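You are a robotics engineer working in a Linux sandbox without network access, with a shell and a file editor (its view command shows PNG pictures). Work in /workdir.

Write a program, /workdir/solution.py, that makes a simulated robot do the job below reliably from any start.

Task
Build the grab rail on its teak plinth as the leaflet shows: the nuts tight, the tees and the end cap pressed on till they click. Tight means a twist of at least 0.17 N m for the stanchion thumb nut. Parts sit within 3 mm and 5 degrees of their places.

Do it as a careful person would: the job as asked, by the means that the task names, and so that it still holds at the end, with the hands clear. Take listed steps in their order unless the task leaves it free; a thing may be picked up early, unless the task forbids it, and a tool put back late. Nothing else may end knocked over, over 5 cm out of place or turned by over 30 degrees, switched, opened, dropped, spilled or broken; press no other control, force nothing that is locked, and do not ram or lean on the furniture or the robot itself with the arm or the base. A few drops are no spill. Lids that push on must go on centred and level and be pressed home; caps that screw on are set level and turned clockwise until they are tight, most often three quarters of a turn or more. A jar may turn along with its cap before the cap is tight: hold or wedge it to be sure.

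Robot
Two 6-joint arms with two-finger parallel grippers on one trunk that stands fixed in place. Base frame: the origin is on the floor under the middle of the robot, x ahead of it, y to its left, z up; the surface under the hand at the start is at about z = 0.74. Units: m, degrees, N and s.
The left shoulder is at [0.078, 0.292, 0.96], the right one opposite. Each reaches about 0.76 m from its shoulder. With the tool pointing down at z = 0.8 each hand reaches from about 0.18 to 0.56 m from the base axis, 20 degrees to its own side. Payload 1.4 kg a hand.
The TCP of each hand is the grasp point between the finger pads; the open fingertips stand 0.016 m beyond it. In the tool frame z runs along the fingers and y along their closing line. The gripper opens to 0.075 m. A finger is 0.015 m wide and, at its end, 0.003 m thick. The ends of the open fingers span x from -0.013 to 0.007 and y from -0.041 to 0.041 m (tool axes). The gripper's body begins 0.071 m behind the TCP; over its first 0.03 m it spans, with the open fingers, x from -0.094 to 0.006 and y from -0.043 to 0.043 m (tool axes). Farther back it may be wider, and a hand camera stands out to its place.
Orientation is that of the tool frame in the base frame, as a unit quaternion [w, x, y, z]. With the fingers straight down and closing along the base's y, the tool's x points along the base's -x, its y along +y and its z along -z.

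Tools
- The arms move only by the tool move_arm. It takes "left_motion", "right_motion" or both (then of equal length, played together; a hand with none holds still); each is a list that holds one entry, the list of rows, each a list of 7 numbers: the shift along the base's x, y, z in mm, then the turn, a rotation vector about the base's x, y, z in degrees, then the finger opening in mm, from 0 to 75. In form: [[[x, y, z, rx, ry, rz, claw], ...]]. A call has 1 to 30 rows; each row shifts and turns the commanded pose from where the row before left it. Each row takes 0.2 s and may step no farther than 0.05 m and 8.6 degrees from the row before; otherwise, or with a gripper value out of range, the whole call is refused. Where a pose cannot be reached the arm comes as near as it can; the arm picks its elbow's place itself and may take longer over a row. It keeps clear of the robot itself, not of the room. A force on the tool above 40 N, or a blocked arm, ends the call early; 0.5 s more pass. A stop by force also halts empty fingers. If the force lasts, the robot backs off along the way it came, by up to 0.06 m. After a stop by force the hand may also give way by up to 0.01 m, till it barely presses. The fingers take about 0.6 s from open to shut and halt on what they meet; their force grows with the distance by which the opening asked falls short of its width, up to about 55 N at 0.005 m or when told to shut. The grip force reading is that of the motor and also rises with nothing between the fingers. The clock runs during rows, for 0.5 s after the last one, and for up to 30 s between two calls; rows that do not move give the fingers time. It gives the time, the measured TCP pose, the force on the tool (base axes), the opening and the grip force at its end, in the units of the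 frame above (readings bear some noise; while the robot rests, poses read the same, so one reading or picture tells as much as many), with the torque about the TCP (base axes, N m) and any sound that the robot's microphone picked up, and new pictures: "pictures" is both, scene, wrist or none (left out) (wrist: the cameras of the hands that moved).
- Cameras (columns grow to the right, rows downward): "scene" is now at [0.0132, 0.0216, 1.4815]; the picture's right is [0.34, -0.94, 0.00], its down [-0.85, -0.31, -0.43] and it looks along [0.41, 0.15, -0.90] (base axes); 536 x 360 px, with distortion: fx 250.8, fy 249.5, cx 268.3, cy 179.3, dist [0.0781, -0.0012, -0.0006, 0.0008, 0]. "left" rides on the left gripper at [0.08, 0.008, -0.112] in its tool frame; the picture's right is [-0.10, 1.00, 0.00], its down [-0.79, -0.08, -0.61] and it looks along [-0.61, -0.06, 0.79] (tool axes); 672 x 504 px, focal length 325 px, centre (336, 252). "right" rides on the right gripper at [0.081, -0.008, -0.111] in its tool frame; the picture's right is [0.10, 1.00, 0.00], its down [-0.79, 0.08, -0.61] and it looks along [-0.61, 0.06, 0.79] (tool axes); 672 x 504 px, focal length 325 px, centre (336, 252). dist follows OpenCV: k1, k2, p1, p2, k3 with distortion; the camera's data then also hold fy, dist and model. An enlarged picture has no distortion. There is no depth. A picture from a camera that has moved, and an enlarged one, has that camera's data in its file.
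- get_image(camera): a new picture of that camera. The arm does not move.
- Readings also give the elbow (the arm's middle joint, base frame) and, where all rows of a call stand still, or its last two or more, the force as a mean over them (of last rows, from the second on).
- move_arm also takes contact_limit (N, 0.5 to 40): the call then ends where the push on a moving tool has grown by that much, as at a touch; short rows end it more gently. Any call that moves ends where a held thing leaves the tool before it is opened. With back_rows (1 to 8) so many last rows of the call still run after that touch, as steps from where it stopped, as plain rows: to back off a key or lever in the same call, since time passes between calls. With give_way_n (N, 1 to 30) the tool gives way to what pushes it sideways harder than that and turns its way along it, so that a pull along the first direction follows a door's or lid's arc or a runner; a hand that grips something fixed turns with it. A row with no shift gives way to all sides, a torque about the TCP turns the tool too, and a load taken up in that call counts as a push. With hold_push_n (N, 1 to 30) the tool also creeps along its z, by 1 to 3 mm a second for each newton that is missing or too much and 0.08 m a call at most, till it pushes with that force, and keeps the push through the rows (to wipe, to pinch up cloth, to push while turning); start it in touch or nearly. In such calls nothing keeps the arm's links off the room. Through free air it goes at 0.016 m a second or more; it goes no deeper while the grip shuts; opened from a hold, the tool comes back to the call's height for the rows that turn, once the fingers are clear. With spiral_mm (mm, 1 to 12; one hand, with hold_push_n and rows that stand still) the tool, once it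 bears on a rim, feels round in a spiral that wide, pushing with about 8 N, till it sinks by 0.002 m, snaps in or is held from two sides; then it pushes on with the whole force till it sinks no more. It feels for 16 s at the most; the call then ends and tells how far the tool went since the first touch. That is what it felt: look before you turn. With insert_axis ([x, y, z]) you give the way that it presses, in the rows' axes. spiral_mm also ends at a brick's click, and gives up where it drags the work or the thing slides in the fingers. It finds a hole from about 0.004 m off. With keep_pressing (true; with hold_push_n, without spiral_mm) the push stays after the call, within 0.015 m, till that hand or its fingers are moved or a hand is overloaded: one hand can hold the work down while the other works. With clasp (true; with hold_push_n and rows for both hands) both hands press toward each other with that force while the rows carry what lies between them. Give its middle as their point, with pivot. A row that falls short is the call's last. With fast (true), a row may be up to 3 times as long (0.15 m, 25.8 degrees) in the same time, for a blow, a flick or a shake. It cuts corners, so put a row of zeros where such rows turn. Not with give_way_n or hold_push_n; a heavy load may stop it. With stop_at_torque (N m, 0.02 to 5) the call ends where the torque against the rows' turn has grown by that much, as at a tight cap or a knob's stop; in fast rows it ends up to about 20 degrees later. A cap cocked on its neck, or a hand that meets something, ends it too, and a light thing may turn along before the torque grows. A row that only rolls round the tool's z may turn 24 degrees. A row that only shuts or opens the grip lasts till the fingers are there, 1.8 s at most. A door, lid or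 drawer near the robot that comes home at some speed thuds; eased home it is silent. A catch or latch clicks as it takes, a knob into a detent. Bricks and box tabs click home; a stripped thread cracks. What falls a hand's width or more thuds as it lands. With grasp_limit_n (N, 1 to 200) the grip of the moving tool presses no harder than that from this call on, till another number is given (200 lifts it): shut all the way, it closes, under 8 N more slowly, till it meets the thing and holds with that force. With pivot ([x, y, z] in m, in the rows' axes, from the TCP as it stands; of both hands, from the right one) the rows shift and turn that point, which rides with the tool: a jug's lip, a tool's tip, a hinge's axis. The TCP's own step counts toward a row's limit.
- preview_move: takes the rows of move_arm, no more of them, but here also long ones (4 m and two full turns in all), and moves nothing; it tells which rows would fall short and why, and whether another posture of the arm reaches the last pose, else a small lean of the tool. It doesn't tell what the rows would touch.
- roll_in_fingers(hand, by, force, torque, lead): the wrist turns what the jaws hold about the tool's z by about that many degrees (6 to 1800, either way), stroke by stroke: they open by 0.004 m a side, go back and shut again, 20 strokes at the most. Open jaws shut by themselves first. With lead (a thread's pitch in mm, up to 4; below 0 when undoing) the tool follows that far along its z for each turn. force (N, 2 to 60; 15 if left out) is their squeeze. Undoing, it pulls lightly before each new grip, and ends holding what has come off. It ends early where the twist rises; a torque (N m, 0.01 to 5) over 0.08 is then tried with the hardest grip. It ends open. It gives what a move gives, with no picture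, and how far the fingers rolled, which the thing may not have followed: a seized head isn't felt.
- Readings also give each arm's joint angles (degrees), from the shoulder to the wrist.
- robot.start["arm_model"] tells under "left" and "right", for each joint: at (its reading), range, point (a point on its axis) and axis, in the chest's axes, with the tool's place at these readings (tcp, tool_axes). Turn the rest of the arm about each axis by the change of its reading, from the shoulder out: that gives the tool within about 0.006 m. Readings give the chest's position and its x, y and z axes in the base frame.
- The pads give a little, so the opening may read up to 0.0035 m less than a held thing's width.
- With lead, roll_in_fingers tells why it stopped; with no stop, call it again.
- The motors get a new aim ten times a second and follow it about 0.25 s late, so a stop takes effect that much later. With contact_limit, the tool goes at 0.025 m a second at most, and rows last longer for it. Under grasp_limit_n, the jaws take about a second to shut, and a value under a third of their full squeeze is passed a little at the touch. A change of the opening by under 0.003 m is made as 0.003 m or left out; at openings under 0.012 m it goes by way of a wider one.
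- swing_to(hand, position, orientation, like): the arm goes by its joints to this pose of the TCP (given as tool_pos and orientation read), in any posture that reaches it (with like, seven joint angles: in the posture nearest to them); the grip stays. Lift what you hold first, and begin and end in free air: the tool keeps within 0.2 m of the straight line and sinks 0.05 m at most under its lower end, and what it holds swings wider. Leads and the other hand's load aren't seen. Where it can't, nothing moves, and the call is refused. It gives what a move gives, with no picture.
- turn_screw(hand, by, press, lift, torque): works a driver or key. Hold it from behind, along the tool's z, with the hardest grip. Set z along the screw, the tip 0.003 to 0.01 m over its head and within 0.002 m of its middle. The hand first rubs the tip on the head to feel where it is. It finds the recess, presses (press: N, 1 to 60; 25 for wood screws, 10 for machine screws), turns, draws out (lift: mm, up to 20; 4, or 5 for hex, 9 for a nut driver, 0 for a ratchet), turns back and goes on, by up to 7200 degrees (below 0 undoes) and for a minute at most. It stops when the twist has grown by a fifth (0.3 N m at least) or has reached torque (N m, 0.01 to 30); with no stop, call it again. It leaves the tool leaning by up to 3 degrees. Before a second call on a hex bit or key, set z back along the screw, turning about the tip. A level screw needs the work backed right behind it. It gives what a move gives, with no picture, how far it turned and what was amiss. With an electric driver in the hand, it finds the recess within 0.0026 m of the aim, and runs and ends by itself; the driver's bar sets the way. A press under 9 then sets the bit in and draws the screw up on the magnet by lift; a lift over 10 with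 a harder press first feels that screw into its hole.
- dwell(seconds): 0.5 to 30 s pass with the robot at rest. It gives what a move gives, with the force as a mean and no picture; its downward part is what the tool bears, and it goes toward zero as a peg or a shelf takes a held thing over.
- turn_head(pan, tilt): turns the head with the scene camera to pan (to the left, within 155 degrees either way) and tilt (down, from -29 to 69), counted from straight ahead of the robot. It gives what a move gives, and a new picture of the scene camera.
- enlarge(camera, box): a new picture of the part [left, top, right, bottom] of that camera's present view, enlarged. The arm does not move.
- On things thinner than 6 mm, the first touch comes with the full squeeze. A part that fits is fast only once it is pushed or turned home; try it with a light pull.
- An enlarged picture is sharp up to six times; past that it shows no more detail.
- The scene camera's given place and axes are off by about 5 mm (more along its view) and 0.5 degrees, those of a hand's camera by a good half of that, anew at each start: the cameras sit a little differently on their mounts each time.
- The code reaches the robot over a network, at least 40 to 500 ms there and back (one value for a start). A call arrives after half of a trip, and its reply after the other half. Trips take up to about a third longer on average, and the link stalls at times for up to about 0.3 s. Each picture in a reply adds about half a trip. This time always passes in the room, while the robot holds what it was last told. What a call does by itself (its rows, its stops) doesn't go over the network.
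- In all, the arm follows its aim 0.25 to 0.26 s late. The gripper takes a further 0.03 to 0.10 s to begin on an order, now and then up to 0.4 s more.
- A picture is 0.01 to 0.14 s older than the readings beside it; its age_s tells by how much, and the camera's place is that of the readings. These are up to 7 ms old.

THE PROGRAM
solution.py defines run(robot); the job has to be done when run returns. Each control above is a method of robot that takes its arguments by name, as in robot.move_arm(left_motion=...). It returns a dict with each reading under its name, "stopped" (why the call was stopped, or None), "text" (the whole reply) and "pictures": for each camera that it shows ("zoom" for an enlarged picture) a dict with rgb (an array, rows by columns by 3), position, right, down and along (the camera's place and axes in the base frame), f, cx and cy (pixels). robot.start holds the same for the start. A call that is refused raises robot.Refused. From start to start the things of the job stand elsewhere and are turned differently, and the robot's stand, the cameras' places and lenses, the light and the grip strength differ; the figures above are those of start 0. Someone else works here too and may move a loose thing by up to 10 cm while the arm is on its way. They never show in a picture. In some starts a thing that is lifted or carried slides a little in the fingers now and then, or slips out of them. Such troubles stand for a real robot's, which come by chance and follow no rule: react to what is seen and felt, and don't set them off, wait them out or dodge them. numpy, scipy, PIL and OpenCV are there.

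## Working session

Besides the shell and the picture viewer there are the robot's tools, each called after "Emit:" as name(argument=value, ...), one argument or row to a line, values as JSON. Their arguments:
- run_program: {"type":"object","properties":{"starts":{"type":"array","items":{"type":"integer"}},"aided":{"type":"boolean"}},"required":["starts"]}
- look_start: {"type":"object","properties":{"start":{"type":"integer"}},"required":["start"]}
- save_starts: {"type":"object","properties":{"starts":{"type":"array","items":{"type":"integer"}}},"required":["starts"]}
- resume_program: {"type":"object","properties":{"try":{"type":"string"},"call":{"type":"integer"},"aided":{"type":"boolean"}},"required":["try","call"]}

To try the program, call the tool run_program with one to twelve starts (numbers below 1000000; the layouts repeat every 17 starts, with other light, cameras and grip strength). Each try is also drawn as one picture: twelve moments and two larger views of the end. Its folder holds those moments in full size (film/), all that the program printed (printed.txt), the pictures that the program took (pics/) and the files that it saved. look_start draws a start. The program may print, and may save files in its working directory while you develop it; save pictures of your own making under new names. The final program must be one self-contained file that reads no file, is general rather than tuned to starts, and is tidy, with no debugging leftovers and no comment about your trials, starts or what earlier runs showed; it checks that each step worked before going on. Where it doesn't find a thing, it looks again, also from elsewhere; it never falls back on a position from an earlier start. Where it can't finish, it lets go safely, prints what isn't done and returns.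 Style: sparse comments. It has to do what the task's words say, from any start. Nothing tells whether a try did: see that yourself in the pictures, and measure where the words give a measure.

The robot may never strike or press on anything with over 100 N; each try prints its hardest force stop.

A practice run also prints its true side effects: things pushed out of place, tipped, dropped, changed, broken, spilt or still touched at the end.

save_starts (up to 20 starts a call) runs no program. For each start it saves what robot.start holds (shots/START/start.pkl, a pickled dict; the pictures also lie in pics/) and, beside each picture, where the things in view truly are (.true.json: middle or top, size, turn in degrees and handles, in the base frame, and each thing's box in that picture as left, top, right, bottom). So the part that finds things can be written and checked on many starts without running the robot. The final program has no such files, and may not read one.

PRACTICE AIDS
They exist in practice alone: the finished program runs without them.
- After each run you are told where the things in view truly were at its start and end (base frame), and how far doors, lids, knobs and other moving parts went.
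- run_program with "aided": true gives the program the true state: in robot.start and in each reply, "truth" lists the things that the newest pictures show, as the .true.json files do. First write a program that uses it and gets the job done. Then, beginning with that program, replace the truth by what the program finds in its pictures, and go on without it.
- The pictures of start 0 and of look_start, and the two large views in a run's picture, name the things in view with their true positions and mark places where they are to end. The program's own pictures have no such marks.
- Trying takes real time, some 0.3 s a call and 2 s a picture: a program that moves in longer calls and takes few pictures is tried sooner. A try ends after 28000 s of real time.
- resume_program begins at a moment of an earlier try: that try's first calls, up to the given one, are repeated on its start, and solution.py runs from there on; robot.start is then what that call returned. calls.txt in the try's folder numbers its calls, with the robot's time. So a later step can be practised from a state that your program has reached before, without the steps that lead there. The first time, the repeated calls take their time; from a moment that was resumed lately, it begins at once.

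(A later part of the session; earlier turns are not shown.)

```bash
cd /workdir && cat src/h_work.py src/j_job.py 
```

```text
# ---------------------------------------------------------------- fetching and placing

class Work(Hands):
    def survey(self):
        """Looks over the table with both arms folded away; if things are missing, again with the hands held otherwise."""
        world = self.world
        for fold, pan in ((0, 0), (-45, 8)):
            for arm in self.arms:
                self.park(arm, fold)
            found = Survey(*scene_views(self.robot, pan, TILES), world)
            note('survey', [(thing.name, *(thing.middle / MM).round().astype(int).tolist()) for thing in found.things if thing.seat is None], found.corner / MM)
            plinth, mounted, self.plinth_from_head = found.things[0], world.mounted(), found.things[0].middle
            for thing in found.things:
                thing.pose = shift(*world.skew) @ thing.pose
            if not world.things or norm((plinth.middle - world.plinth.middle)[:2]) > 14 * MM:
                self.sight.calibrator.forget_place(plinth.pose, 6 if world.things else 3, 1)
            else:
                plinth = world.plinth
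            world.things = ([plinth] + mounted + [arm.load for arm in self.arms if arm.load]
                            + [thing for thing in found.things[1:] if thing.seat is None])
            world.corner, world.clutter = found.corner + world.skew[:2], found.clutter
            if all(len(world.all(name)) == looks[0] for name, looks in LOOKS.items()):
                break

    def attempt(self, step, *what, tries=6):
        """Does a step; after trouble, frees the hands, looks round and does it anew."""
        for done in range(tries):
            self.retrying = done > 0
            try:
                if done:
                    self.recover()
                return step(*what)
            except Exception as trouble:
                note_trouble(self, step, trouble)
                self.world.upset = True
                if done == tries - 1:
                    raise

    def recover(self):
        free = [arm for arm in self.arms if not arm.busy]
        for arm in free:
            if not arm.in_step:
                self.regain_step(arm)
            if not self.holds(arm):
                arm.load = None
                self.set_claw(arm, min(75, max(arm.claw, arm.width + 10)))
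            if arm.tool()[2, 3] < TABLE + 0.17:
                self.rise(arm, 42 * MM, arm.way_out if arm.load else -arm.tool()[:3, 2])
                arm.way_out = EZ
        if not self.right.busy:
            self.survey()
        for arm in free:
            if arm.load:
                self.put_away(arm)

    def spots(self, thing, toward):
        """Free places, on the table or the plinth, at which a thing may be put down: (pose, cost)."""
        world, reach = self.world, thing.shape.radius
        grid = [(x, y, TABLE) for x in np.arange(0.27, 0.6, 0.025) for y in world.corner[1] - np.arange(0.04, 0.8, 0.025)
                if min(x - world.corner[0], world.corner[1] - y) > reach + 15 * MM]
        points = np.vstack([grid, apply(world.plinth.pose, box((-20, 0, 20), (-20, 0, 20), (PLINTH_TOP,)))])
        free = np.full(len(points), np.inf)
        for shape, T, _ in world.obstacles(self.left, [thing], alone=True):
            for height in (4 * MM, 20 * MM):
                distance = np.min([solid.distance(apply(inv(T), points + height * EZ)) for solid in shape.solids[:1 if shape is PLINTH else None]], 0)
                free = np.minimum(free, np.where((points[:, 2] > TABLE) & (shape is PLINTH), np.inf, distance))
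        cost = (np.linalg.norm(points - thing.middle, axis=1) + np.linalg.norm(points - toward, axis=1)) / 0.2 + 0.04 / np.maximum(free - reach, MM)
        chosen = []
        for k in np.argsort(cost):
            if free[k] > reach + 12 * MM and all(norm(points[k] - points[i]) > 45 * MM for i in chosen):
                chosen.append(k)
        return [(points[k], cost[k]) for k in chosen[:16]]

    def put_down_places(self, thing, spots, rests, tipped=False):
        """Places (pose, cost) at these spots; a thing that is set down a little tipped rights itself."""
        places, tips = [], [(FLAT, 0)] + [(turn(axis, side * 12), 2.0) for axis in (EX, EY) for side in SIDES] * tipped
        for (point, cost), (rest, period), (tip, more) in itertools.product(spots, rests, tips):
            angles = range(0, 360, 20 if period or tipped else 60)
            places += [(T, cost + more) for T in laid(thing.shape, shift(z=-lowest(thing.shape, tip @ rest)) @ tip @ rest, point, angles)]
        return places

    def plan(self, thing, final, toward):
        """The next move toward the one that final(pose) gives, and whether it is that one itself."""
        start, rests, spots = self.within_reach(thing), thing.kind.rests, functools.cache(lambda: self.spots(thing, toward))

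        def relay(start, rest, accept=None):
            for first in range(0, len(spots()), 4):
                places = self.put_down_places(thing, spots()[first:first + 4], [rest], rest is not resting(thing.kind, start))
                if move := self.moves(thing, start, places, self.arms, level=True, accept=accept):
                    return move

        def handy(T):
            return relay(T, rests[-1], final)

        now = resting(thing.kind, start)
        between = rests[1] if now is rests[0] and len(rests) > 2 else now
        # An arm that is nearly stretched has no reach to spare for errors.
        for self.stretched in (30, 17):
            if move := final(start):
                return move, True
            if move := handy(start) or relay(start, between, handy) or between is not now and relay(start, now, lambda T: relay(T, between)):
                return move, False
        raise Failed(f'no way to take the {thing.name} to its place')

    def fetch(self, thing, final, toward, take=True):
        """Takes a thing into the hand as final(pose) asks, or only readies it: it is put elsewhere where one grasp will not do."""
        for _ in range(7):
            for _ in range(3):
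                move, direct = self.plan(thing, final, toward)
                if direct and not take:
                    return move
                if self.approach(move.arm, thing, move.grasp):
                    break
            self.pick(move.arm, thing, move.grasp)
            if direct:
                return move
            self.put_down(move.arm, move.place)
        raise Failed(f'the {thing.name} could not be taken up as it has to be')

    def put_down(self, arm, place):
        thing = arm.load
        self.travel(arm, arm.solve(shift(z=22 * MM) @ place @ inv(thing.grip)))
        self.check_load(arm)
        T = place @ inv(thing.grip)
        self.run_up(arm, shift(z=6 * MM) @ T, -EZ)
        self.advance(arm, shift(z=-2 * MM) @ T, 2)
        self.release(arm)
        thing.pose = settled(thing.kind, pose((*thing.pose[:2, 3], place[2, 3]), place[:3, :3]))
        self.withdraw(arm)

    def put_away(self, arm):
        """Lays down what a hand holds, in whatever way it may sit in the fingers."""
        thing = arm.load
        self.sight.held(arm, self.look_at(arm, thing))
        obstacles = self.world.obstacles(arm)
        places = self.put_down_places(thing, self.spots(thing, thing.middle), thing.kind.rests) + [(thing.origin, 6)]
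        tools = np.array([T @ inv(thing.grip) for T, _ in places])
        q = arm.solve(np.stack([shift(z=4 * MM) @ tools, shift(z=25 * MM) @ tools], 1))
        for k in np.argsort([cost for _, cost in places] + 6 * tools[:, 2, 2] + 20 / np.maximum(arm.room(q).min(-1), 1)):
            if arm.room(q[k]).min() > 3 and self.world.clearance(arm, q[k], arm.width + 10, obstacles).min() > 2 * MM:
                self.travel(arm, q[k, 1])
                try:
                    self.play({arm: arm.lead(self.lines({arm: shift(z=-6 * MM) @ tools[k]}, 3)[arm])}, contact_limit=6)
                except Stopped:
                    pass
                self.release(arm)
                self.regain_step(arm)
                self.withdraw(arm)
                return self.survey()
        raise Failed(f'no place to lay the {thing.name} down')

    def withdraw(self, arm, distance=40 * MM):
        self.rise(arm, distance, -arm.tool()[:3, 2])

    def bring(self, name, seats, way, distance, lean, arms=None, take=True):
        """Fetches the handiest loose thing of a sort and holds it some way (mm) off one of the seats; gives the arm and that seat."""
        world = self.world
        loose = [thing for thing in world.all(name) if thing.seat is None]
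        if not loose:
            raise Missing(f'no {name} is to be seen')
        side, goal = np.sign(seats[0][1, 3]), (world.plinth.pose @ seats[0])[:3, 3]
        thing = max(loose, key=lambda thing: side * thing.middle[1] + (norm(thing.middle - goal) < 50 * MM))

        def final(start):
            places = [(world.plinth.pose @ seat, 0) for seat in seats]
            return self.moves(thing, start, places, arms or self.arms, world.plinth.pose[:3, :3] @ way * distance * MM, lean)

        move = self.fetch(thing, final, goal, take)
        seat = min(seats, key=lambda T: norm(gap(world.plinth.pose @ T, move.place)))
        if take:
            self.travel(move.arm, move.arm.solve(self.tool_for(move.arm, seat, way * distance)))
            move.arm.way_out = world.plinth.pose[:3, :3] @ way
        return move.arm, seat

    def enter(self, arm, seat, way, drop, depth, points):
        """Brings the held thing onto what it meets that far (mm) from its seat, and makes sure that it has gone on by depth."""
        self.heard = ''
        self.measure(arm)
        for _ in range(5):
            self.line_up(arm, seat, way, drop + 4, points)
            self.advance(arm, self.tool_for(arm, seat, way * (drop - depth - 2)), 2.5)
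            self.measure(arm, load=False)
            note('ENTRY', arm.load.name, drop, '%.1f' % self.height_over(arm, seat, way), arm.force)
            if self.height_over(arm, seat, way) < drop - 0.7 * depth:
                return
            self.wiggle(arm, self.tool_for(arm, seat, way * (drop - depth)), way, 4.5 * MM)
            self.sight.calibrator.loosen(2, 1)
            self.measure(arm, load=False)
            note('WIGGLE', '%.1f' % self.height_over(arm, seat, way), arm.force)
            if self.height_over(arm, seat, way) < drop - 0.5 * depth:
                return
            self.rise(arm, 14 * MM, way)
            self.measure(arm)
        raise Failed(f'the {arm.load.name} does not go on')

    def press(self, poses, forces):
        """Pushes each hand, where it stands at its pose, with a growing share of its force (N) till something clicks."""
        last = {arm: arm.aim for arm in poses}
        try:
            for share in np.linspace(0.25, 1, 7):
                self.play({arm: np.linspace(arm.aim, self.strain(arm, T, share * forces[arm]), 5)[[1, 2, 3, 4, 4]] for arm, T in poses.items()})
                note('press', '%.2f' % share, [(arm.force, gap(T, arm.tool()) / UNITS) for arm, T in poses.items()], self.heard)
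                if 'snap' in self.heard or 'click' in self.heard:
                    return True
            return False
        finally:
            self.play({arm: np.linspace(arm.aim, last[arm], 8)[1:] for arm in poses})

    def let_go(self, arm, seat):
        thing = arm.load
        self.release(arm)
        thing.seat = seat
        self.sight.calibrator.loosen(2, 1)
        self.withdraw(arm)

    def leave(self, arm, seat, heights=(0,)):
        """Lets go of a thing at its seat, draws back and measures how it sits."""
        thing = arm.load
        self.let_go(arm, seat)
        for _ in range(3):
            T = self.seated(arm, thing, heights)
            note('LEFT', thing.name, T is not None and gap(seat, T) / UNITS)
            if T is not None:
                return thing
            self.rise(arm, 20 * MM)
        thing.seat = None
        raise Missing(f'the {thing.name} is not at its place')

    def adopt(self, name, seat, heights=(0,)):
        """After trouble, looks whether a thing has got to its seat all the same; gives that thing, or None."""
        world, arm = self.world, self.left if seat[1, 3] > 0 else self.right
        thing, arm.claw = Thing(name, world.plinth.pose @ seat), 75
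        if not self.retrying or not self.overlook(arm, thing.middle):
            return None
        near = [other for other in world.all(name) if norm(other.middle - thing.middle) < 25 * MM]
        world.things, thing.seat = [other for other in world.things if other not in near], seat
        T = self.seated(arm, thing, heights)
        note('ADOPT', name, T is not None and gap(seat, T) / UNITS)
        if T is None:
            world.things += [other for other in near if other.seat is None]
            return None
        thing.seat = shift(z=(T - seat)[2, 3] * (len(heights) > 1)) @ seat
        world.things.append(thing)
        world.settle()
        return thing


# ---------------------------------------------------------------- the steps of the leaflet

STUDS = box((50, -50), (0,), (0,))
NUT_START = 41.0


def turns(seat, axis, angles):
    return [seat @ turn(axis, angle) for angle in angles]


class Stanchions(Work):
    def make_room(self):
        """Slides the plinth away from the robot if the hands could not turn the near nuts."""
        world = self.world
        T = world.plinth.pose
        if apply(T, box((-50,), (-100, 100), (0,)))[:, 0].min() > 0.238:
            return
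        rest = world.one('rest')
        farthest = apply(rest.pose, REST.points)[:, 0].min() - PLINTH.high[0] + 40 * MM
        goal = pose((min(0.308, farthest), T[1, 3], TABLE))
        self.drag([goal, shift(-10 * MM) @ goal])
        self.survey()

    def drag(self, goals):
        """Takes the plinth by its far studs and slides it through these poses."""
        world, grips = self.world, {}
        for arm, side in zip(self.arms, SIDES):
            obstacles = world.obstacles(arm, [world.plinth])
            options = []
            for yaw, pitch in itertools.product(range(-30, 46, 15), (-10, 0, 10)):
                grip = shift(50 * MM, side * 100 * MM, 36 * MM) @ turn(EZ, -side * yaw) @ pointing(EY, pitch) @ shift(0, 0, -8 * MM)
                q = arm.solve(np.array([shift(z=z) @ T @ grip for T in (world.plinth.pose, *goals) for z in (0, 40 * MM)]))
                if arm.room(q).min() > 3:
                    room = world.clearance(arm, q[:2], 30, obstacles, most=15 * MM).min() / MM
                    options.append((room + min(arm.room(q).min(), 12) - abs(pitch) / 4 - abs(yaw) / 10, grip))
            if not options:
                raise Failed('the plinth is out of reach')
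            grips[arm] = max(options, key=lambda option: option[0])[1]
            arm.claw = 30
            self.travel(arm, arm.solve(shift(z=40 * MM) @ world.plinth.pose @ grips[arm]))
            self.measure(arm)
            self.run_up(arm, shift(z=22 * MM) @ world.plinth.pose @ grips[arm], -EZ)
            self.advance(arm, world.plinth.pose @ grips[arm])
        for arm in self.arms:
            self.set_claw(arm, 0)
        note('studs', [arm.width for arm in self.arms])
        if min(arm.width for arm in self.arms) < 2:
            raise Missing('the fingers missed a stud')
        for goal in goals:
            lag = np.zeros((2, 3))
            for _ in range(3):
                paths = self.lines({arm: shift(*more) @ goal @ grips[arm] for arm, more in zip(self.arms, lag)}, 4)
                self.play({arm: arm.lead(path) for arm, path in paths.items()})
                studs = np.array([arm.tool()[:3, 3] - (goal @ grips[arm])[:3, 3] for arm in self.arms]) * (1, 1, 0)
                note('drag', studs.ravel() / MM, [arm.force for arm in self.arms])
                if np.abs(studs[:, 0]).max() < 2.5 * MM:
                    break
                lag = np.clip(lag - studs * (1, 0, 0), -20 * MM, 20 * MM)
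        self.play({arm: arm.q[None] for arm in self.arms})
        world.plinth.pose = goals[-1]
        self.sight.calibrator.forget_place(goals[-1], 8, 3)
        for arm in self.arms:
            self.set_claw(arm, 30)
            self.rise(arm, 45 * MM)
            self.measure(arm)

    def lay(self, name, side):
        """Puts a pad or a stanchion over a pair of studs."""
        height = PLINTH_TOP if name == 'pad' else PAD_TOP
        drop, seat = STUD_TOP - height, shift(0, side * 100 * MM, height * MM)
        if self.adopt(name, seat):
            return
        arm, seat = self.bring(name, turns(seat, EZ, (0, 180)), EZ, drop + 20, 21)
        self.enter(arm, seat, EZ, drop, 6, STUDS)
        self.advance(arm, self.tool_for(arm, seat, (0, 0, -2)), 3)
        self.leave(arm, seat)

    def set_nut(self, seat):
        drop = STUD_TOP - NUT_START
        arm, seat = self.bring('nut', turns(seat, EZ, range(0, 360, 20)), EZ, drop + 20, 26)
        self.enter(arm, seat, EZ, drop, 5, np.zeros((1, 3)))
        return self.leave(arm, seat, (0, 3))

    def fasten(self, stud):
        seat = shift(*stud[:2], NUT_START * MM)
        nut = self.adopt('nut', seat, (0, 3, -3, -6)) or self.set_nut(seat)
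        try:
            self.screw(nut)
        except Exception:
            self.world.things.remove(nut)
            raise

    def set_tee(self, side):
        drop, seat = POST_TOP + 35 - RAIL_HEIGHT, shift(0, side * 100 * MM, RAIL_HEIGHT * MM)
        if any(thing.name == 'tee' and thing.seat[1, 3] * side > 0 for thing in self.world.mounted()):
            return
        if tee := self.adopt('tee', seat, (0, 4, 8, 12, 16)):
            tee.seat = seat if (tee.seat - seat)[2, 3] < 1.5 * MM else None
            if tee.seat is not None:
                return
        arm, seat = self.bring('tee', turns(seat, EZ, (0, 180)), EZ, drop + 20, 12)
        self.enter(arm, seat, EZ, drop, 6, box((0,), (-20, 20), (-35,)))
        self.advance(arm, self.tool_for(arm, seat, (0, 0, 4)), 2.5)
        if not self.press({arm: self.tool_for(arm, seat, (0, 0, 2))}, {arm: -38 * EZ}):
            raise Failed('a tee does not click')
        self.let_go(arm, seat)

    def nut_tool(self, nut, yaw, pitch):
        """The tool pose that pinches a nut on its stud, with the fingertips clear of the plate."""
        T = shift(*nut.seat[:3, 3]) @ shift(z=9 * MM) @ turn(EZ, yaw) @ pointing(EY, pitch) @ shift(MM, 0, -10 * MM)
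        T[2, 3] += nut.seat[2, 3] + (6 - pitch / 10) * MM - apply(T, FINGERTIPS)[:, 2].min()
        return self.world.plinth.pose @ T

    def stroke_window(self, nut):
        """The arm, its pitch and the first and last heading of the longest handy stroke."""
        yaws, options = np.arange(-180, 181, 3), []
        seat, nut.seat = nut.seat, shift(*nut.seat[:2, 3], PLATE_TOP * MM)
        for arm, pitch in itertools.product(self.arms, (-10, 0, 10, 20, 30)):
            tools = np.array([self.nut_tool(nut, yaw, pitch) for yaw in yaws])
            q = arm.solve(tools)
            good = (arm.room(q) > 3.5) & (arm.room(arm.solve(shift(z=32 * MM) @ tools)) > 1)
            if good.any():
                obstacles = self.world.obstacles(arm, [nut], alone=True)
                good[good] = self.world.clearance(arm, q[good], 31, obstacles, most=8 * MM) > 2 * MM
            for first, last in np.flatnonzero(np.diff(np.r_[0, good, 0])).reshape(-1, 2) - (0, 1):
                while last - first > 46:
                    first, last = (first + 1, last) if abs(q[first, 5]) > abs(q[last, 5]) else (first, last - 1)
                span = yaws[last] - yaws[first]
                stretch = max(0, 30 - arm.room(q[first:last + 1] * (1, 1, 1, 1, 1, 0)).min()) / 100
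                options.append((span * (1 - abs(pitch) / 80 - stretch), span, arm, pitch, yaws[last], yaws[first]))
        nut.seat = seat
        options = [option for option in options if option[1] > 24]
        if not options:
            raise Failed('no room to turn a nut')
        return max(options, key=lambda option: option[0])[2:]

    def screw(self, nut):
        """Runs a nut down its stud, stroke by stroke, till its twist rises."""
        arm, pitch, first, last = self.stroke_window(nut)
        note('window', arm.name, pitch, first, last)
        self.park(self.other(arm))
        arm.claw = 36
        self.travel(arm, arm.solve(shift(z=25 * MM) @ self.nut_tool(nut, first, pitch)))
        self.measure(arm)
        self.run_up(arm, shift(z=14 * MM) @ self.nut_tool(nut, first, pitch), -EZ)
        self.advance(arm, self.nut_tool(nut, first, pitch))
        trim, stops, turned_by = np.zeros(3), 0, (NUT_START - nut.seat[2, 3] / MM) * 360
        for stroke in itertools.count():
            yaws = np.linspace(first, last, math.ceil((first - last) / (13 if turned_by < 1900 else 7)) + 1)
            path = arm.solve(np.array([shift(*trim) @ self.nut_tool(nut, yaw, pitch) for yaw in yaws]))
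            try:
                self.play({arm: np.c_[np.vstack([arm.aim, arm.lead(path[1:])]), [0] * len(yaws)]}, fast=True,
                          grasp_limit_n=40 if turned_by < 2700 else 200, stop_at_torque=0.3)
                stops = 0
            except Stopped as stop:
                if 'torque' not in str(stop):
                    raise
                stops += 1
            if abs(arm.width - 24) > 4:
                raise Missing('the fingers did not close on the nut')
            yaw = heading((inv(self.world.plinth.pose) @ arm.tool())[:3, 1]) - 90
            turned_by += wrap(first - yaw - 90) + 90
            nut.seat = shift(*nut.seat[:2, 3], max(PLATE_TOP, NUT_START - turned_by / 360) * MM)
            note('stroke', stroke, '%.0f' % turned_by, 'tq %.2f' % arm.torque[2], 'w %.1f' % arm.width, stops, nut_truth(nut))
            if stops:
                self.set_claw(arm, 32)
                self.regain_step(arm)
                path = np.vstack([path[yaws > first - wrap(first - yaw - 90) - 91], arm.middle()])
            if stops >= (1 if turned_by > 1700 else 3) or turned_by > 3600:
                break
            self.play({arm: np.c_[np.vstack([arm.aim, arm.lead(path[-2::-1])]), [32] * len(path)]}, fast=True)
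            trim += 0.4 * gap(arm.tool(), self.nut_tool(nut, first, pitch))[:3]
            if stroke % 6 == 5:
                self.sight.plinth(arm, self.look(arm))
        self.set_claw(arm, 36)
        self.withdraw(arm)
        T = self.seated(arm, nut, (0, 3, 6))
        note('nut seat', T is not None and T[:3, 3] / MM)
        if not stops or T is None or T[2, 3] > (PLATE_TOP + 3.5) * MM:
            raise Failed('a nut is not tight')
```

```bash
cd /workdir && cat src/k_rail.py src/m_run.py 
```

```text
# The tube's place is given by the y (mm) of its head's shoulder on the plinth.
TUBE_LENGTH, TUBE_HOME, CAP_HOME, CAP_DEPTH = 260, 120, -123, 17
TUBE_AT_TEE, TUBE_IN_GRIP, TUBE_BEARS_GRIP, TUBE_AT_LAST_TEE, TUBE_THROUGH = (y + TUBE_LENGTH for y in (120, 60, -45, -80, -100))
GRIP_ENDS = box((0,), (-76, 76), (0,))
GRIP_SEARCH = [(0, 0), (0, 3.5), (0, -3.5), (3.5, 2), (-3.5, 2), (3.5, -2), (-3.5, -2), (0, 7), (0, -7)]


def on_rail(y):
    return shift(0, y * MM, RAIL_HEIGHT * MM)


class Rail(Stanchions):
    def tube_place(self):
        self.world.settle()
        return (inv(self.world.plinth.pose) @ self.world.one('tube').pose)[1, 3] / MM

    def in_line(self, arm, y):
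        """The seat, in line with the tees and at that place, that is nearest to how a hand holds the tube or the grip."""
        R = (inv(self.world.plinth.pose) @ arm.tool() @ arm.load.grip)[:3, :3]
        return on_rail(y) @ pose(R=rot(np.cross(R[:, 1], EY) * np.sign(R[1, 1])) @ R)

    def tube_tool(self, y):
        """The pose of the left tool that holds the tube in the tees at that place."""
        return moved(self.tool_for(self.left, self.in_line(self.left, y)), self.left.drift)

    def face_tee(self, slant):
        """Turns the right hand's camera on the left tee, looking about so many degrees from above."""
        world, eye, views = self.world, self.right, []
        for swing, pitch, y, distance in itertools.product(range(0, 81, 20), range(-30, 41, 10), (130, 90), (0.19, 0.23, 0.27)):
            R = turn(EZ, swing) @ pointing(EY, pitch)
            sight = R[:3, :3] @ eye.mount[:3, :3] @ (0, -0.35, 0.94)
            cost = abs(math.degrees(math.atan2(sight[0], -sight[2])) - slant) / 10 + 3 * abs(sight[1]) + 15 * distance + (130 - y) / 50
            views.append((cost, (world.plinth.pose @ on_rail(y))[:3, 3], pose(R=world.plinth.pose[:3, :3]) @ R, 0.37, distance))
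        eye.claw = 75
        if not self.take_view(eye, views, world.obstacles(eye)):
            raise Failed('no place from which to watch the tube')

    def watch_tube(self, arm):
        self.check_load(arm)
        view = self.look(self.right)
        if not self.sight.plinth(self.right, view, learn=False):
            raise Missing('the plinth is not where it was')
        close = self.look(self.right, (self.world.plinth.pose @ on_rail(140))[:3, 3], 58 * MM)
        close.pose = view.pose
        if not self.sight.watched(arm, close):
            raise Missing('the tube is not in the fingers as it should be')

    def start_tube(self):
        """Puts the tube's tip into the left tee, while the right hand watches."""
        arm, seat = self.bring('tube', turns(on_rail(TUBE_AT_TEE), EY, range(-40, 41, 10)), EY, 28, 35, [self.left])
        arm.drift = np.zeros(6)
        for _ in range(4):
            for slant in (55, 0, 55):
                self.face_tee(slant)
                self.watch_tube(arm)
            self.line_up(arm, seat, EY, 14, box((0,), (-TUBE_LENGTH, 40 - TUBE_LENGTH), (0,)), self.watch_tube)
            self.shove(TUBE_AT_TEE + 2)
            if self.shove(TUBE_AT_TEE - 13) > TUBE_AT_TEE - 7:
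                self.wiggle(arm, self.tube_tool(TUBE_AT_TEE - 4), EY, 5 * MM)
            if self.shove(TUBE_AT_TEE - 18) < TUBE_AT_TEE - 9:
                return self.shove(TUBE_AT_TEE - 28)
            self.glide(arm, self.tube_tool(TUBE_AT_TEE + 22), 5)
        raise Failed('the tube does not go into the left tee')

    def shove(self, y):
        """Pushes the tube on toward that place; gives the place that it got to."""
        self.advance(self.left, self.tube_tool(y))
        note('shove', '%.0f %.1f' % (y, self.tube_place()), gap(self.tube_tool(y), self.left.tool()) / UNITS, self.left.force, self.right.force)
        return self.tube_place()

    def bring_grip(self, take=True):
        seats = [seat for end in turns(on_rail(0), EZ, (0, 180)) for seat in turns(end, EY, range(-40, 41, 10))]
        return self.bring('grip', seats, EZ, 55, 50, [self.right], take)

    def hold_grip(self):
        """Holds the leather grip between the tees."""
        arm, seat = self.bring_grip()
        self.measure(arm)
        self.line_up(arm, seat, EZ, 37, GRIP_ENDS, within=1.5 * MM)
        self.advance(arm, self.tool_for(arm, seat, (0, 0, 6)))
        self.measure(arm)
        self.steady_grip(0, 0)

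    def grip_error(self, offset=(0, 0, 0)):
        """How far (mm) the ends of the grip in the right hand are from their places, shifted by an offset."""
        arm = self.right
        self.measure(arm)
        error = (apply(inv(self.world.plinth.pose) @ arm.load.pose, GRIP_ENDS) - apply(self.in_line(arm, 0), GRIP_ENDS)) / MM - offset
        note('grip', offset, error.ravel(), arm.force)
        return np.abs(error).max()

    def steady_grip(self, x, z):
        """Holds the grip so many mm off the line of the tees, with the joints eased so that they do not creep on."""
        arm, seat = self.right, self.in_line(self.right, 0)
        for attempt in range(5):
            self.run_up(arm, self.tool_for(arm, seat, (x, 0, z)), -EZ, True)
            self.play({arm: arm.q[None]})
            if self.grip_error((x, 0, z)) < 1 + attempt ** 2 / 5:
                return
        raise Failed('the grip does not go between the tees')

    def enter_grip(self):
        """Pushes the tube's tip into the grip; where it meets the rim, the grip is held a little elsewhere."""
        for x, z in GRIP_SEARCH[1:] + GRIP_SEARCH[:1]:
            if self.feed(TUBE_IN_GRIP, tries=1):
                if self.grip_error() < 11:
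                    return
                self.shove(TUBE_AT_TEE - 28)
            else:
                self.shove(self.tube_place() + 10)
            self.steady_grip(x, z)
        raise Failed('the tube does not go into the grip')

    def stroke_end(self, tool, width, start):
        """How far the tube can be pushed from a place by a tool that has that pose in the tube's frame."""
        arm, world, tube = self.left, self.world, self.world.all('tube')
        places = np.r_[np.arange(start, TUBE_HOME, -8), TUBE_HOME]
        q = arm.solve(np.array([world.plinth.pose @ on_rail(y) @ tool for y in places]))
        good = arm.room(q) > 3
        for rows, alone in ((places > TUBE_THROUGH - 10, False), (places <= TUBE_THROUGH - 10, True)):
            if (rows & good).any():
                good[rows & good] = world.clearance(arm, q[rows & good], width, world.obstacles(arm, tube, alone), most=8 * MM) > 2.5 * MM
        return places[max(0, np.argmin(np.r_[good, False]) - 1)]

    def retake_tube(self):
        """Pinches the tube, which lies in the tees, where it can be pushed farthest; by its head if that gets it home."""
        arm, world, tube = self.left, self.world, self.world.one('tube')
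        place, obstacles, options = self.tube_place(), world.obstacles(arm, [tube]), []
        for (y, width), side, pitch, roll in itertools.product(((9, 29), (12, 29), (-22, 22), (-45, 22), (-70, 22)), SIDES,
                                                               range(-45, 46, 15), range(-30, 31, 15)):
            tool = shift(y=y * MM) @ turn(EY, roll) @ turn(EZ, side * 90) @ pointing(EY, pitch) @ shift(MM, 0, (-3 if y < 10 else -8) * MM)
            options.append(Grasp(tool, width, abs(pitch) / 30 + abs(roll) / 20 + (9 - y) / 5 * (y < 9) + (y > 9)))
        best, farthest = None, place - 15 if place > TUBE_HOME + 15 else math.inf
        for grasp in sorted(options, key=lambda grasp: grasp.cost):
            T = world.plinth.pose @ on_rail(place) @ grasp.tool
            q = arm.solve(np.array([T, drawn_back(T, 45 * MM)]))
            if arm.room(q).min() > 4 and world.clearance(arm, q, grasp.opening, obstacles, most=8 * MM).min() > 3 * MM:
                end = self.stroke_end(grasp.tool, grasp.width, place)
                if end < farthest - 10 or end == TUBE_HOME:
                    best, farthest = grasp, end
                if end == TUBE_HOME:
                    break
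        if not best:
            raise Failed('no way to push the tube on')
        note('retake', best.tool[:3, 3] / MM, best.tool[:3, 2], best.tool[:3, 0], farthest)
        arm.claw = best.opening
        self.travel(arm, arm.solve(drawn_back(world.plinth.pose @ on_rail(place) @ best.tool, 45 * MM)))
        self.sight.plinth(arm, self.look(arm))
        if not self.sight.in_tees(self.look(arm, tube.pose[:3, 3], 50 * MM), tube):
            raise Missing('the tube is not where it was')
        T = tube.pose @ best.tool
        self.run_up(arm, drawn_back(T, 25 * MM), T[:3, 2])
        self.run_up(arm, drawn_back(T, 25 * MM), T[:3, 2], again=True)
        self.advance(arm, T)
        self.set_claw(arm, 0)
        if abs(arm.width + 1 - best.width) > 4:
            raise Missing('the fingers did not close on the tube')
        arm.load, tube.grip, tube.seat = tube, inv(arm.tool()) @ tube.pose, None
        tube.grip[1, 3] = inv(best.tool)[1, 3]
        arm.lag, arm.drift, arm.busy = np.zeros(6), np.zeros(6), True
        self.balance_tube()
        if place > TUBE_AT_LAST_TEE:
            self.shove(self.shove(self.tube_place()))
        return farthest

    def leave_tube(self):
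        """Lets go of the tube; while most of it is outside, it tips in the left tee."""
        tube, place = self.left.load, self.tube_place()
        self.advance(self.left, self.tube_tool(place))
        self.release(self.left)
        self.left.busy = False
        tube.seat = on_rail(100) @ turn(EX, -np.interp(place, (235, 275, 320), (0, 1.5, 4.5))) @ shift(y=(place - 100) * MM)
        self.withdraw(self.left)

    def balance_tube(self):
        """Has the left hand bear so much that the tube does not tip in the left tee."""
        arm, place = self.left, self.tube_place()
        moment = arm.load.kind.weight * (place - 212) - 45 * (self.right.load is None)
        arm.weight = moment / (place + inv(arm.load.grip)[1, 3] / MM - 100) if place > TUBE_AT_LAST_TEE - 10 else 0.0
        arm.weight_at = np.zeros(3)

    def give_way(self, y):
        """Moves the line of the push to where the tees have drawn the hand, for a tube that is held askew jams."""
        arm, aim, way = self.left, self.tube_tool(y), self.world.plinth.pose[:3, 1]
        J = arm.jacobian(arm.q, aim[:3, 3])
        error, bend = gap(aim, arm.tool()), J @ (J[:3].T @ way / STIFFNESS)
        error -= bend * (error[:3] @ way) / (bend[:3] @ way)
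        most = np.array([6, 0, 6, 2, 0, 2]) * UNITS
        arm.drift = np.clip(arm.drift + 0.7 * error, -most, most)

    def free_grip(self):
        if self.right.load:
            self.right.busy = False
            self.let_go(self.right, on_rail(0))
            self.park(self.right)

    def feed(self, goal, tries=7):
        """Pushes the tube on in short steps, waggling it where it snags; False if it does not get there."""
        snags, aim = [], self.tube_place()
        while (place := self.tube_place()) > goal + 3:
            hard = aim < place - 9
            aim = max(aim - 11, place - 18, goal - max(0, place - aim))
            self.balance_tube()
            reached = self.shove(aim)
            if reached < TUBE_IN_GRIP + 4 and abs(reached - TUBE_AT_LAST_TEE) > 9:
                self.give_way(aim)
            if hard and reached > place - 2:
                snags, aim = [snag for snag in snags if snag < place + 12] + [place], place - 4
                if len(snags) == tries:
                    return False
                self.shove(place + 2)
                if place < TUBE_BEARS_GRIP:
                    self.free_grip()
                    self.balance_tube()
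                if self.right.load and len(snags) % 2:
                    self.wiggle(self.right, self.tool_for(self.right, self.in_line(self.right, 0)), EY, 3 * MM)
                else:
                    tee = self.world.plinth.pose @ on_rail(100)
                    self.wiggle(self.left, self.tube_tool(place), tee[:3, 1], (2.5 + 0.6 * len(snags)) * DEG, tee[:3, 3], 2.5 + len(snags) / 2)
        return True

    def thread_tube(self):
        """Pushes the tube through the left tee, the grip and the right tee, till its head is home."""
        left, right = self.arms
        if self.world.one('tube').seat is None:
            self.bring_grip(take=False)
            self.start_tube()
            left.busy = True
            try:
                self.attempt(self.hold_grip, tries=3)
                self.enter_grip()
            except Exception:
                left.busy = False
                if self.holds(left):
                    self.regain_step(left)
                    self.glide(left, self.tube_tool(TUBE_AT_TEE + 5), 5)
                raise
            right.busy = True
        while True:
            if left.load:
                tool = inv(self.world.plinth.pose @ on_rail(self.tube_place())) @ self.tube_tool(self.tube_place())
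                end = self.stroke_end(tool, left.width, self.tube_place())
            else:
                end = self.retake_tube()
            through = self.feed(max(end, TUBE_THROUGH))
            if through and end <= TUBE_THROUGH:
                self.free_grip()
                through = self.feed(max(end, TUBE_HOME + 8))
            if not through:
                raise Failed('the tube does not go through')
            if end == TUBE_HOME:
                return self.seat_tube()
            self.leave_tube()

    def seat_tube(self):
        """Pushes on till the head stops at the left tee, and takes that for its place."""
        for y in (TUBE_HOME - 4, TUBE_HOME - 14):
            self.shove(y)
        error = self.tube_place() - TUBE_HOME
        if abs(error) > 8:
            raise Failed('the tube does not go home')
        self.left.load.grip = self.left.load.grip @ shift(y=-error * MM)
        self.shove(TUBE_HOME - 4)

    def back_tube(self):
        """Has the left hand hold the tube's head against the left tee."""
        if not self.left.load:
            self.park(self.right)
            self.retake_tube()
            self.seat_tube()

    def set_cap(self):
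        """Presses the cap on while the left hand backs the tube's head."""
        if any(thing.name == 'cap' for thing in self.world.mounted()):
            return
        seats = turns(on_rail(CAP_HOME) @ turn(EX, 90), EZ, range(0, 360, 10))
        if not self.left.load:
            self.bring('cap', seats, -EY, CAP_DEPTH + 20, 62, [self.right], False)
        self.back_tube()
        arm, seat = self.bring('cap', seats, -EY, CAP_DEPTH + 20, 62, [self.right])
        self.enter(arm, seat, -EY, CAP_DEPTH, 6, np.zeros((1, 3)))
        self.advance(arm, self.tool_for(arm, seat, (0, -4, 0)), 2.5)
        way = self.world.plinth.pose[:3, 1]
        if not self.press({arm: self.tool_for(arm, seat, (0, -2, 0)), self.left: self.tube_tool(TUBE_HOME)}, {arm: 42 * way, self.left: -44 * way}):
            raise Failed('the cap does not click')
        self.let_go(arm, seat)

    def inspect(self):
        """A close view of the rail from the head, placed by the plinth."""
        self.park(self.right)
        region = apply(self.world.plinth.pose, box((-80, 80), (-160, 160), (0, 130)))
        view = scene_views(self.robot, 5, [region])[1][0]
        if not self.sight.plinth(None, view, learn=False):
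            raise Missing('the plinth is not where it was')
        return view

    def centre_grip(self):
        """Slides the grip along the tube to the middle between the tees."""
        world, arm, grip = self.world, self.right, self.world.one('grip')
        for tries in range(6):
            offset = self.sight.grip_offset(self.inspect())
            if offset is None:
                raise Missing('the grip is not to be seen between the tees')
            if abs(offset) < 0.7 + 0.15 * tries:
                return
            self.back_tube()
            move = self.moves(grip, grip.pose, [(grip.pose, 0)], [arm], lift=10 * MM * EZ)
            if not move:
                raise Failed('the grip is out of reach')
            arm.claw = move.grasp.opening
            self.travel(arm, arm.solve(drawn_back(grip.pose @ move.grasp.tool, 45 * MM)))
            self.measure(arm)
            T, way = grip.pose @ move.grasp.tool, -np.sign(offset) * world.plinth.pose[:3, 1]
            self.glide(arm, T, 8)
            for again in (False, True):
                self.run_up(arm, T, way, again)
            self.set_claw(arm, 0, grip.kind.squeeze)
            goal = shift(*(abs(offset) * MM * way)) @ arm.tool()
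            for _ in range(4):
                self.advance(arm, goal, 1)
                note('nudge', gap(arm.tool(), goal)[:3] / MM, arm.force)
                if gap(arm.tool(), goal)[:3] @ way < 0.4 * MM:
                    break
            self.set_claw(arm, move.grasp.opening)
            self.withdraw(arm)
        raise Failed('the grip does not stay in the middle')

    def finish(self):
        """Centres the grip, takes both hands away and looks at the result."""
        self.centre_grip()
        if self.left.load:
            self.leave_tube()
        self.park(self.left)
        view, tube = self.inspect(), self.world.one('tube')
        tube.seat = on_rail(TUBE_HOME)
        offset, cap = self.sight.grip_offset(view), self.sight.seated(view, self.world.one('cap'), box((0,), (0, 3, -3), (0,)) / MM)
        note('RESULT', offset, cap is not None and cap[:3, 3] / MM)
        if offset is None or abs(offset) > 1.6:
            raise Failed('the grip has slid off the middle')
        if cap is None or abs(cap[1, 3] / MM - CAP_HOME) > 2:
            self.back_tube()
            raise Failed('the tube and its cap are not home')

    def recover(self):
        left = self.left
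        if left.busy and not self.holds(left):
            self.world.one('tube').seat = on_rail(self.tube_place()) if self.tube_place() < TUBE_IN_GRIP + 8 else None
            left.busy = False
        if left.busy and self.tube_place() < TUBE_IN_GRIP + 8:
            if not left.in_step:
                self.regain_step(left)
            self.leave_tube()
        super().recover()


# ---------------------------------------------------------------- the whole job

class Job(Rail):
    def steps(self):
        sides = {1: 'left', -1: 'right'}
        return ([('finding the parts', self.begin), ('making room', self.make_room)]
                + [(f'the {sides[side]} {name}', self.lay, name, side) for name in ('pad', 'stanchion') for side in SIDES]
                + [(f'nut {k + 1}', self.fasten, stud) for k, stud in enumerate(box((50, -50), (100, -100), (0,))[[0, 2, 1, 3]])]
                + [(f'the {sides[side]} tee', self.set_tee, side) for side in SIDES]
                + [('the grip and the tube', self.thread_tube), ('the end cap', self.set_cap), ('centring the grip', self.finish)])

    def begin(self):
        self.survey()
        for arm in self.arms:
            self.calibrate(arm)
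        self.world.skew = (self.world.plinth.middle - self.plinth_from_head) * (1, 1, 0)
        self.survey()

    def give_up(self):
        """Lays down what the hands hold and takes them away."""
        for step, *what in [(self.free_grip,)] * self.right.busy + [(self.recover,)] * 2 + [(self.park, arm) for arm in self.arms]:
            try:
                step(*what)
            except Exception as trouble:
                print('While letting go:', trouble)

    def build(self, first=0):
        steps = self.steps()
        for k, (name, *step) in enumerate(steps[first:], first):
            try:
                self.attempt(*step)
            except Exception as trouble:
                print(f'Stopped at {name}: {trouble}. Not done:', ', '.join(step[0] for step in steps[k:]))
                return self.give_up()
            checkpoint(self, k + 1)
        print('The grab rail is built.')


def run(robot):
    job = Job(robot)
    job.wake()
    job.build()
```

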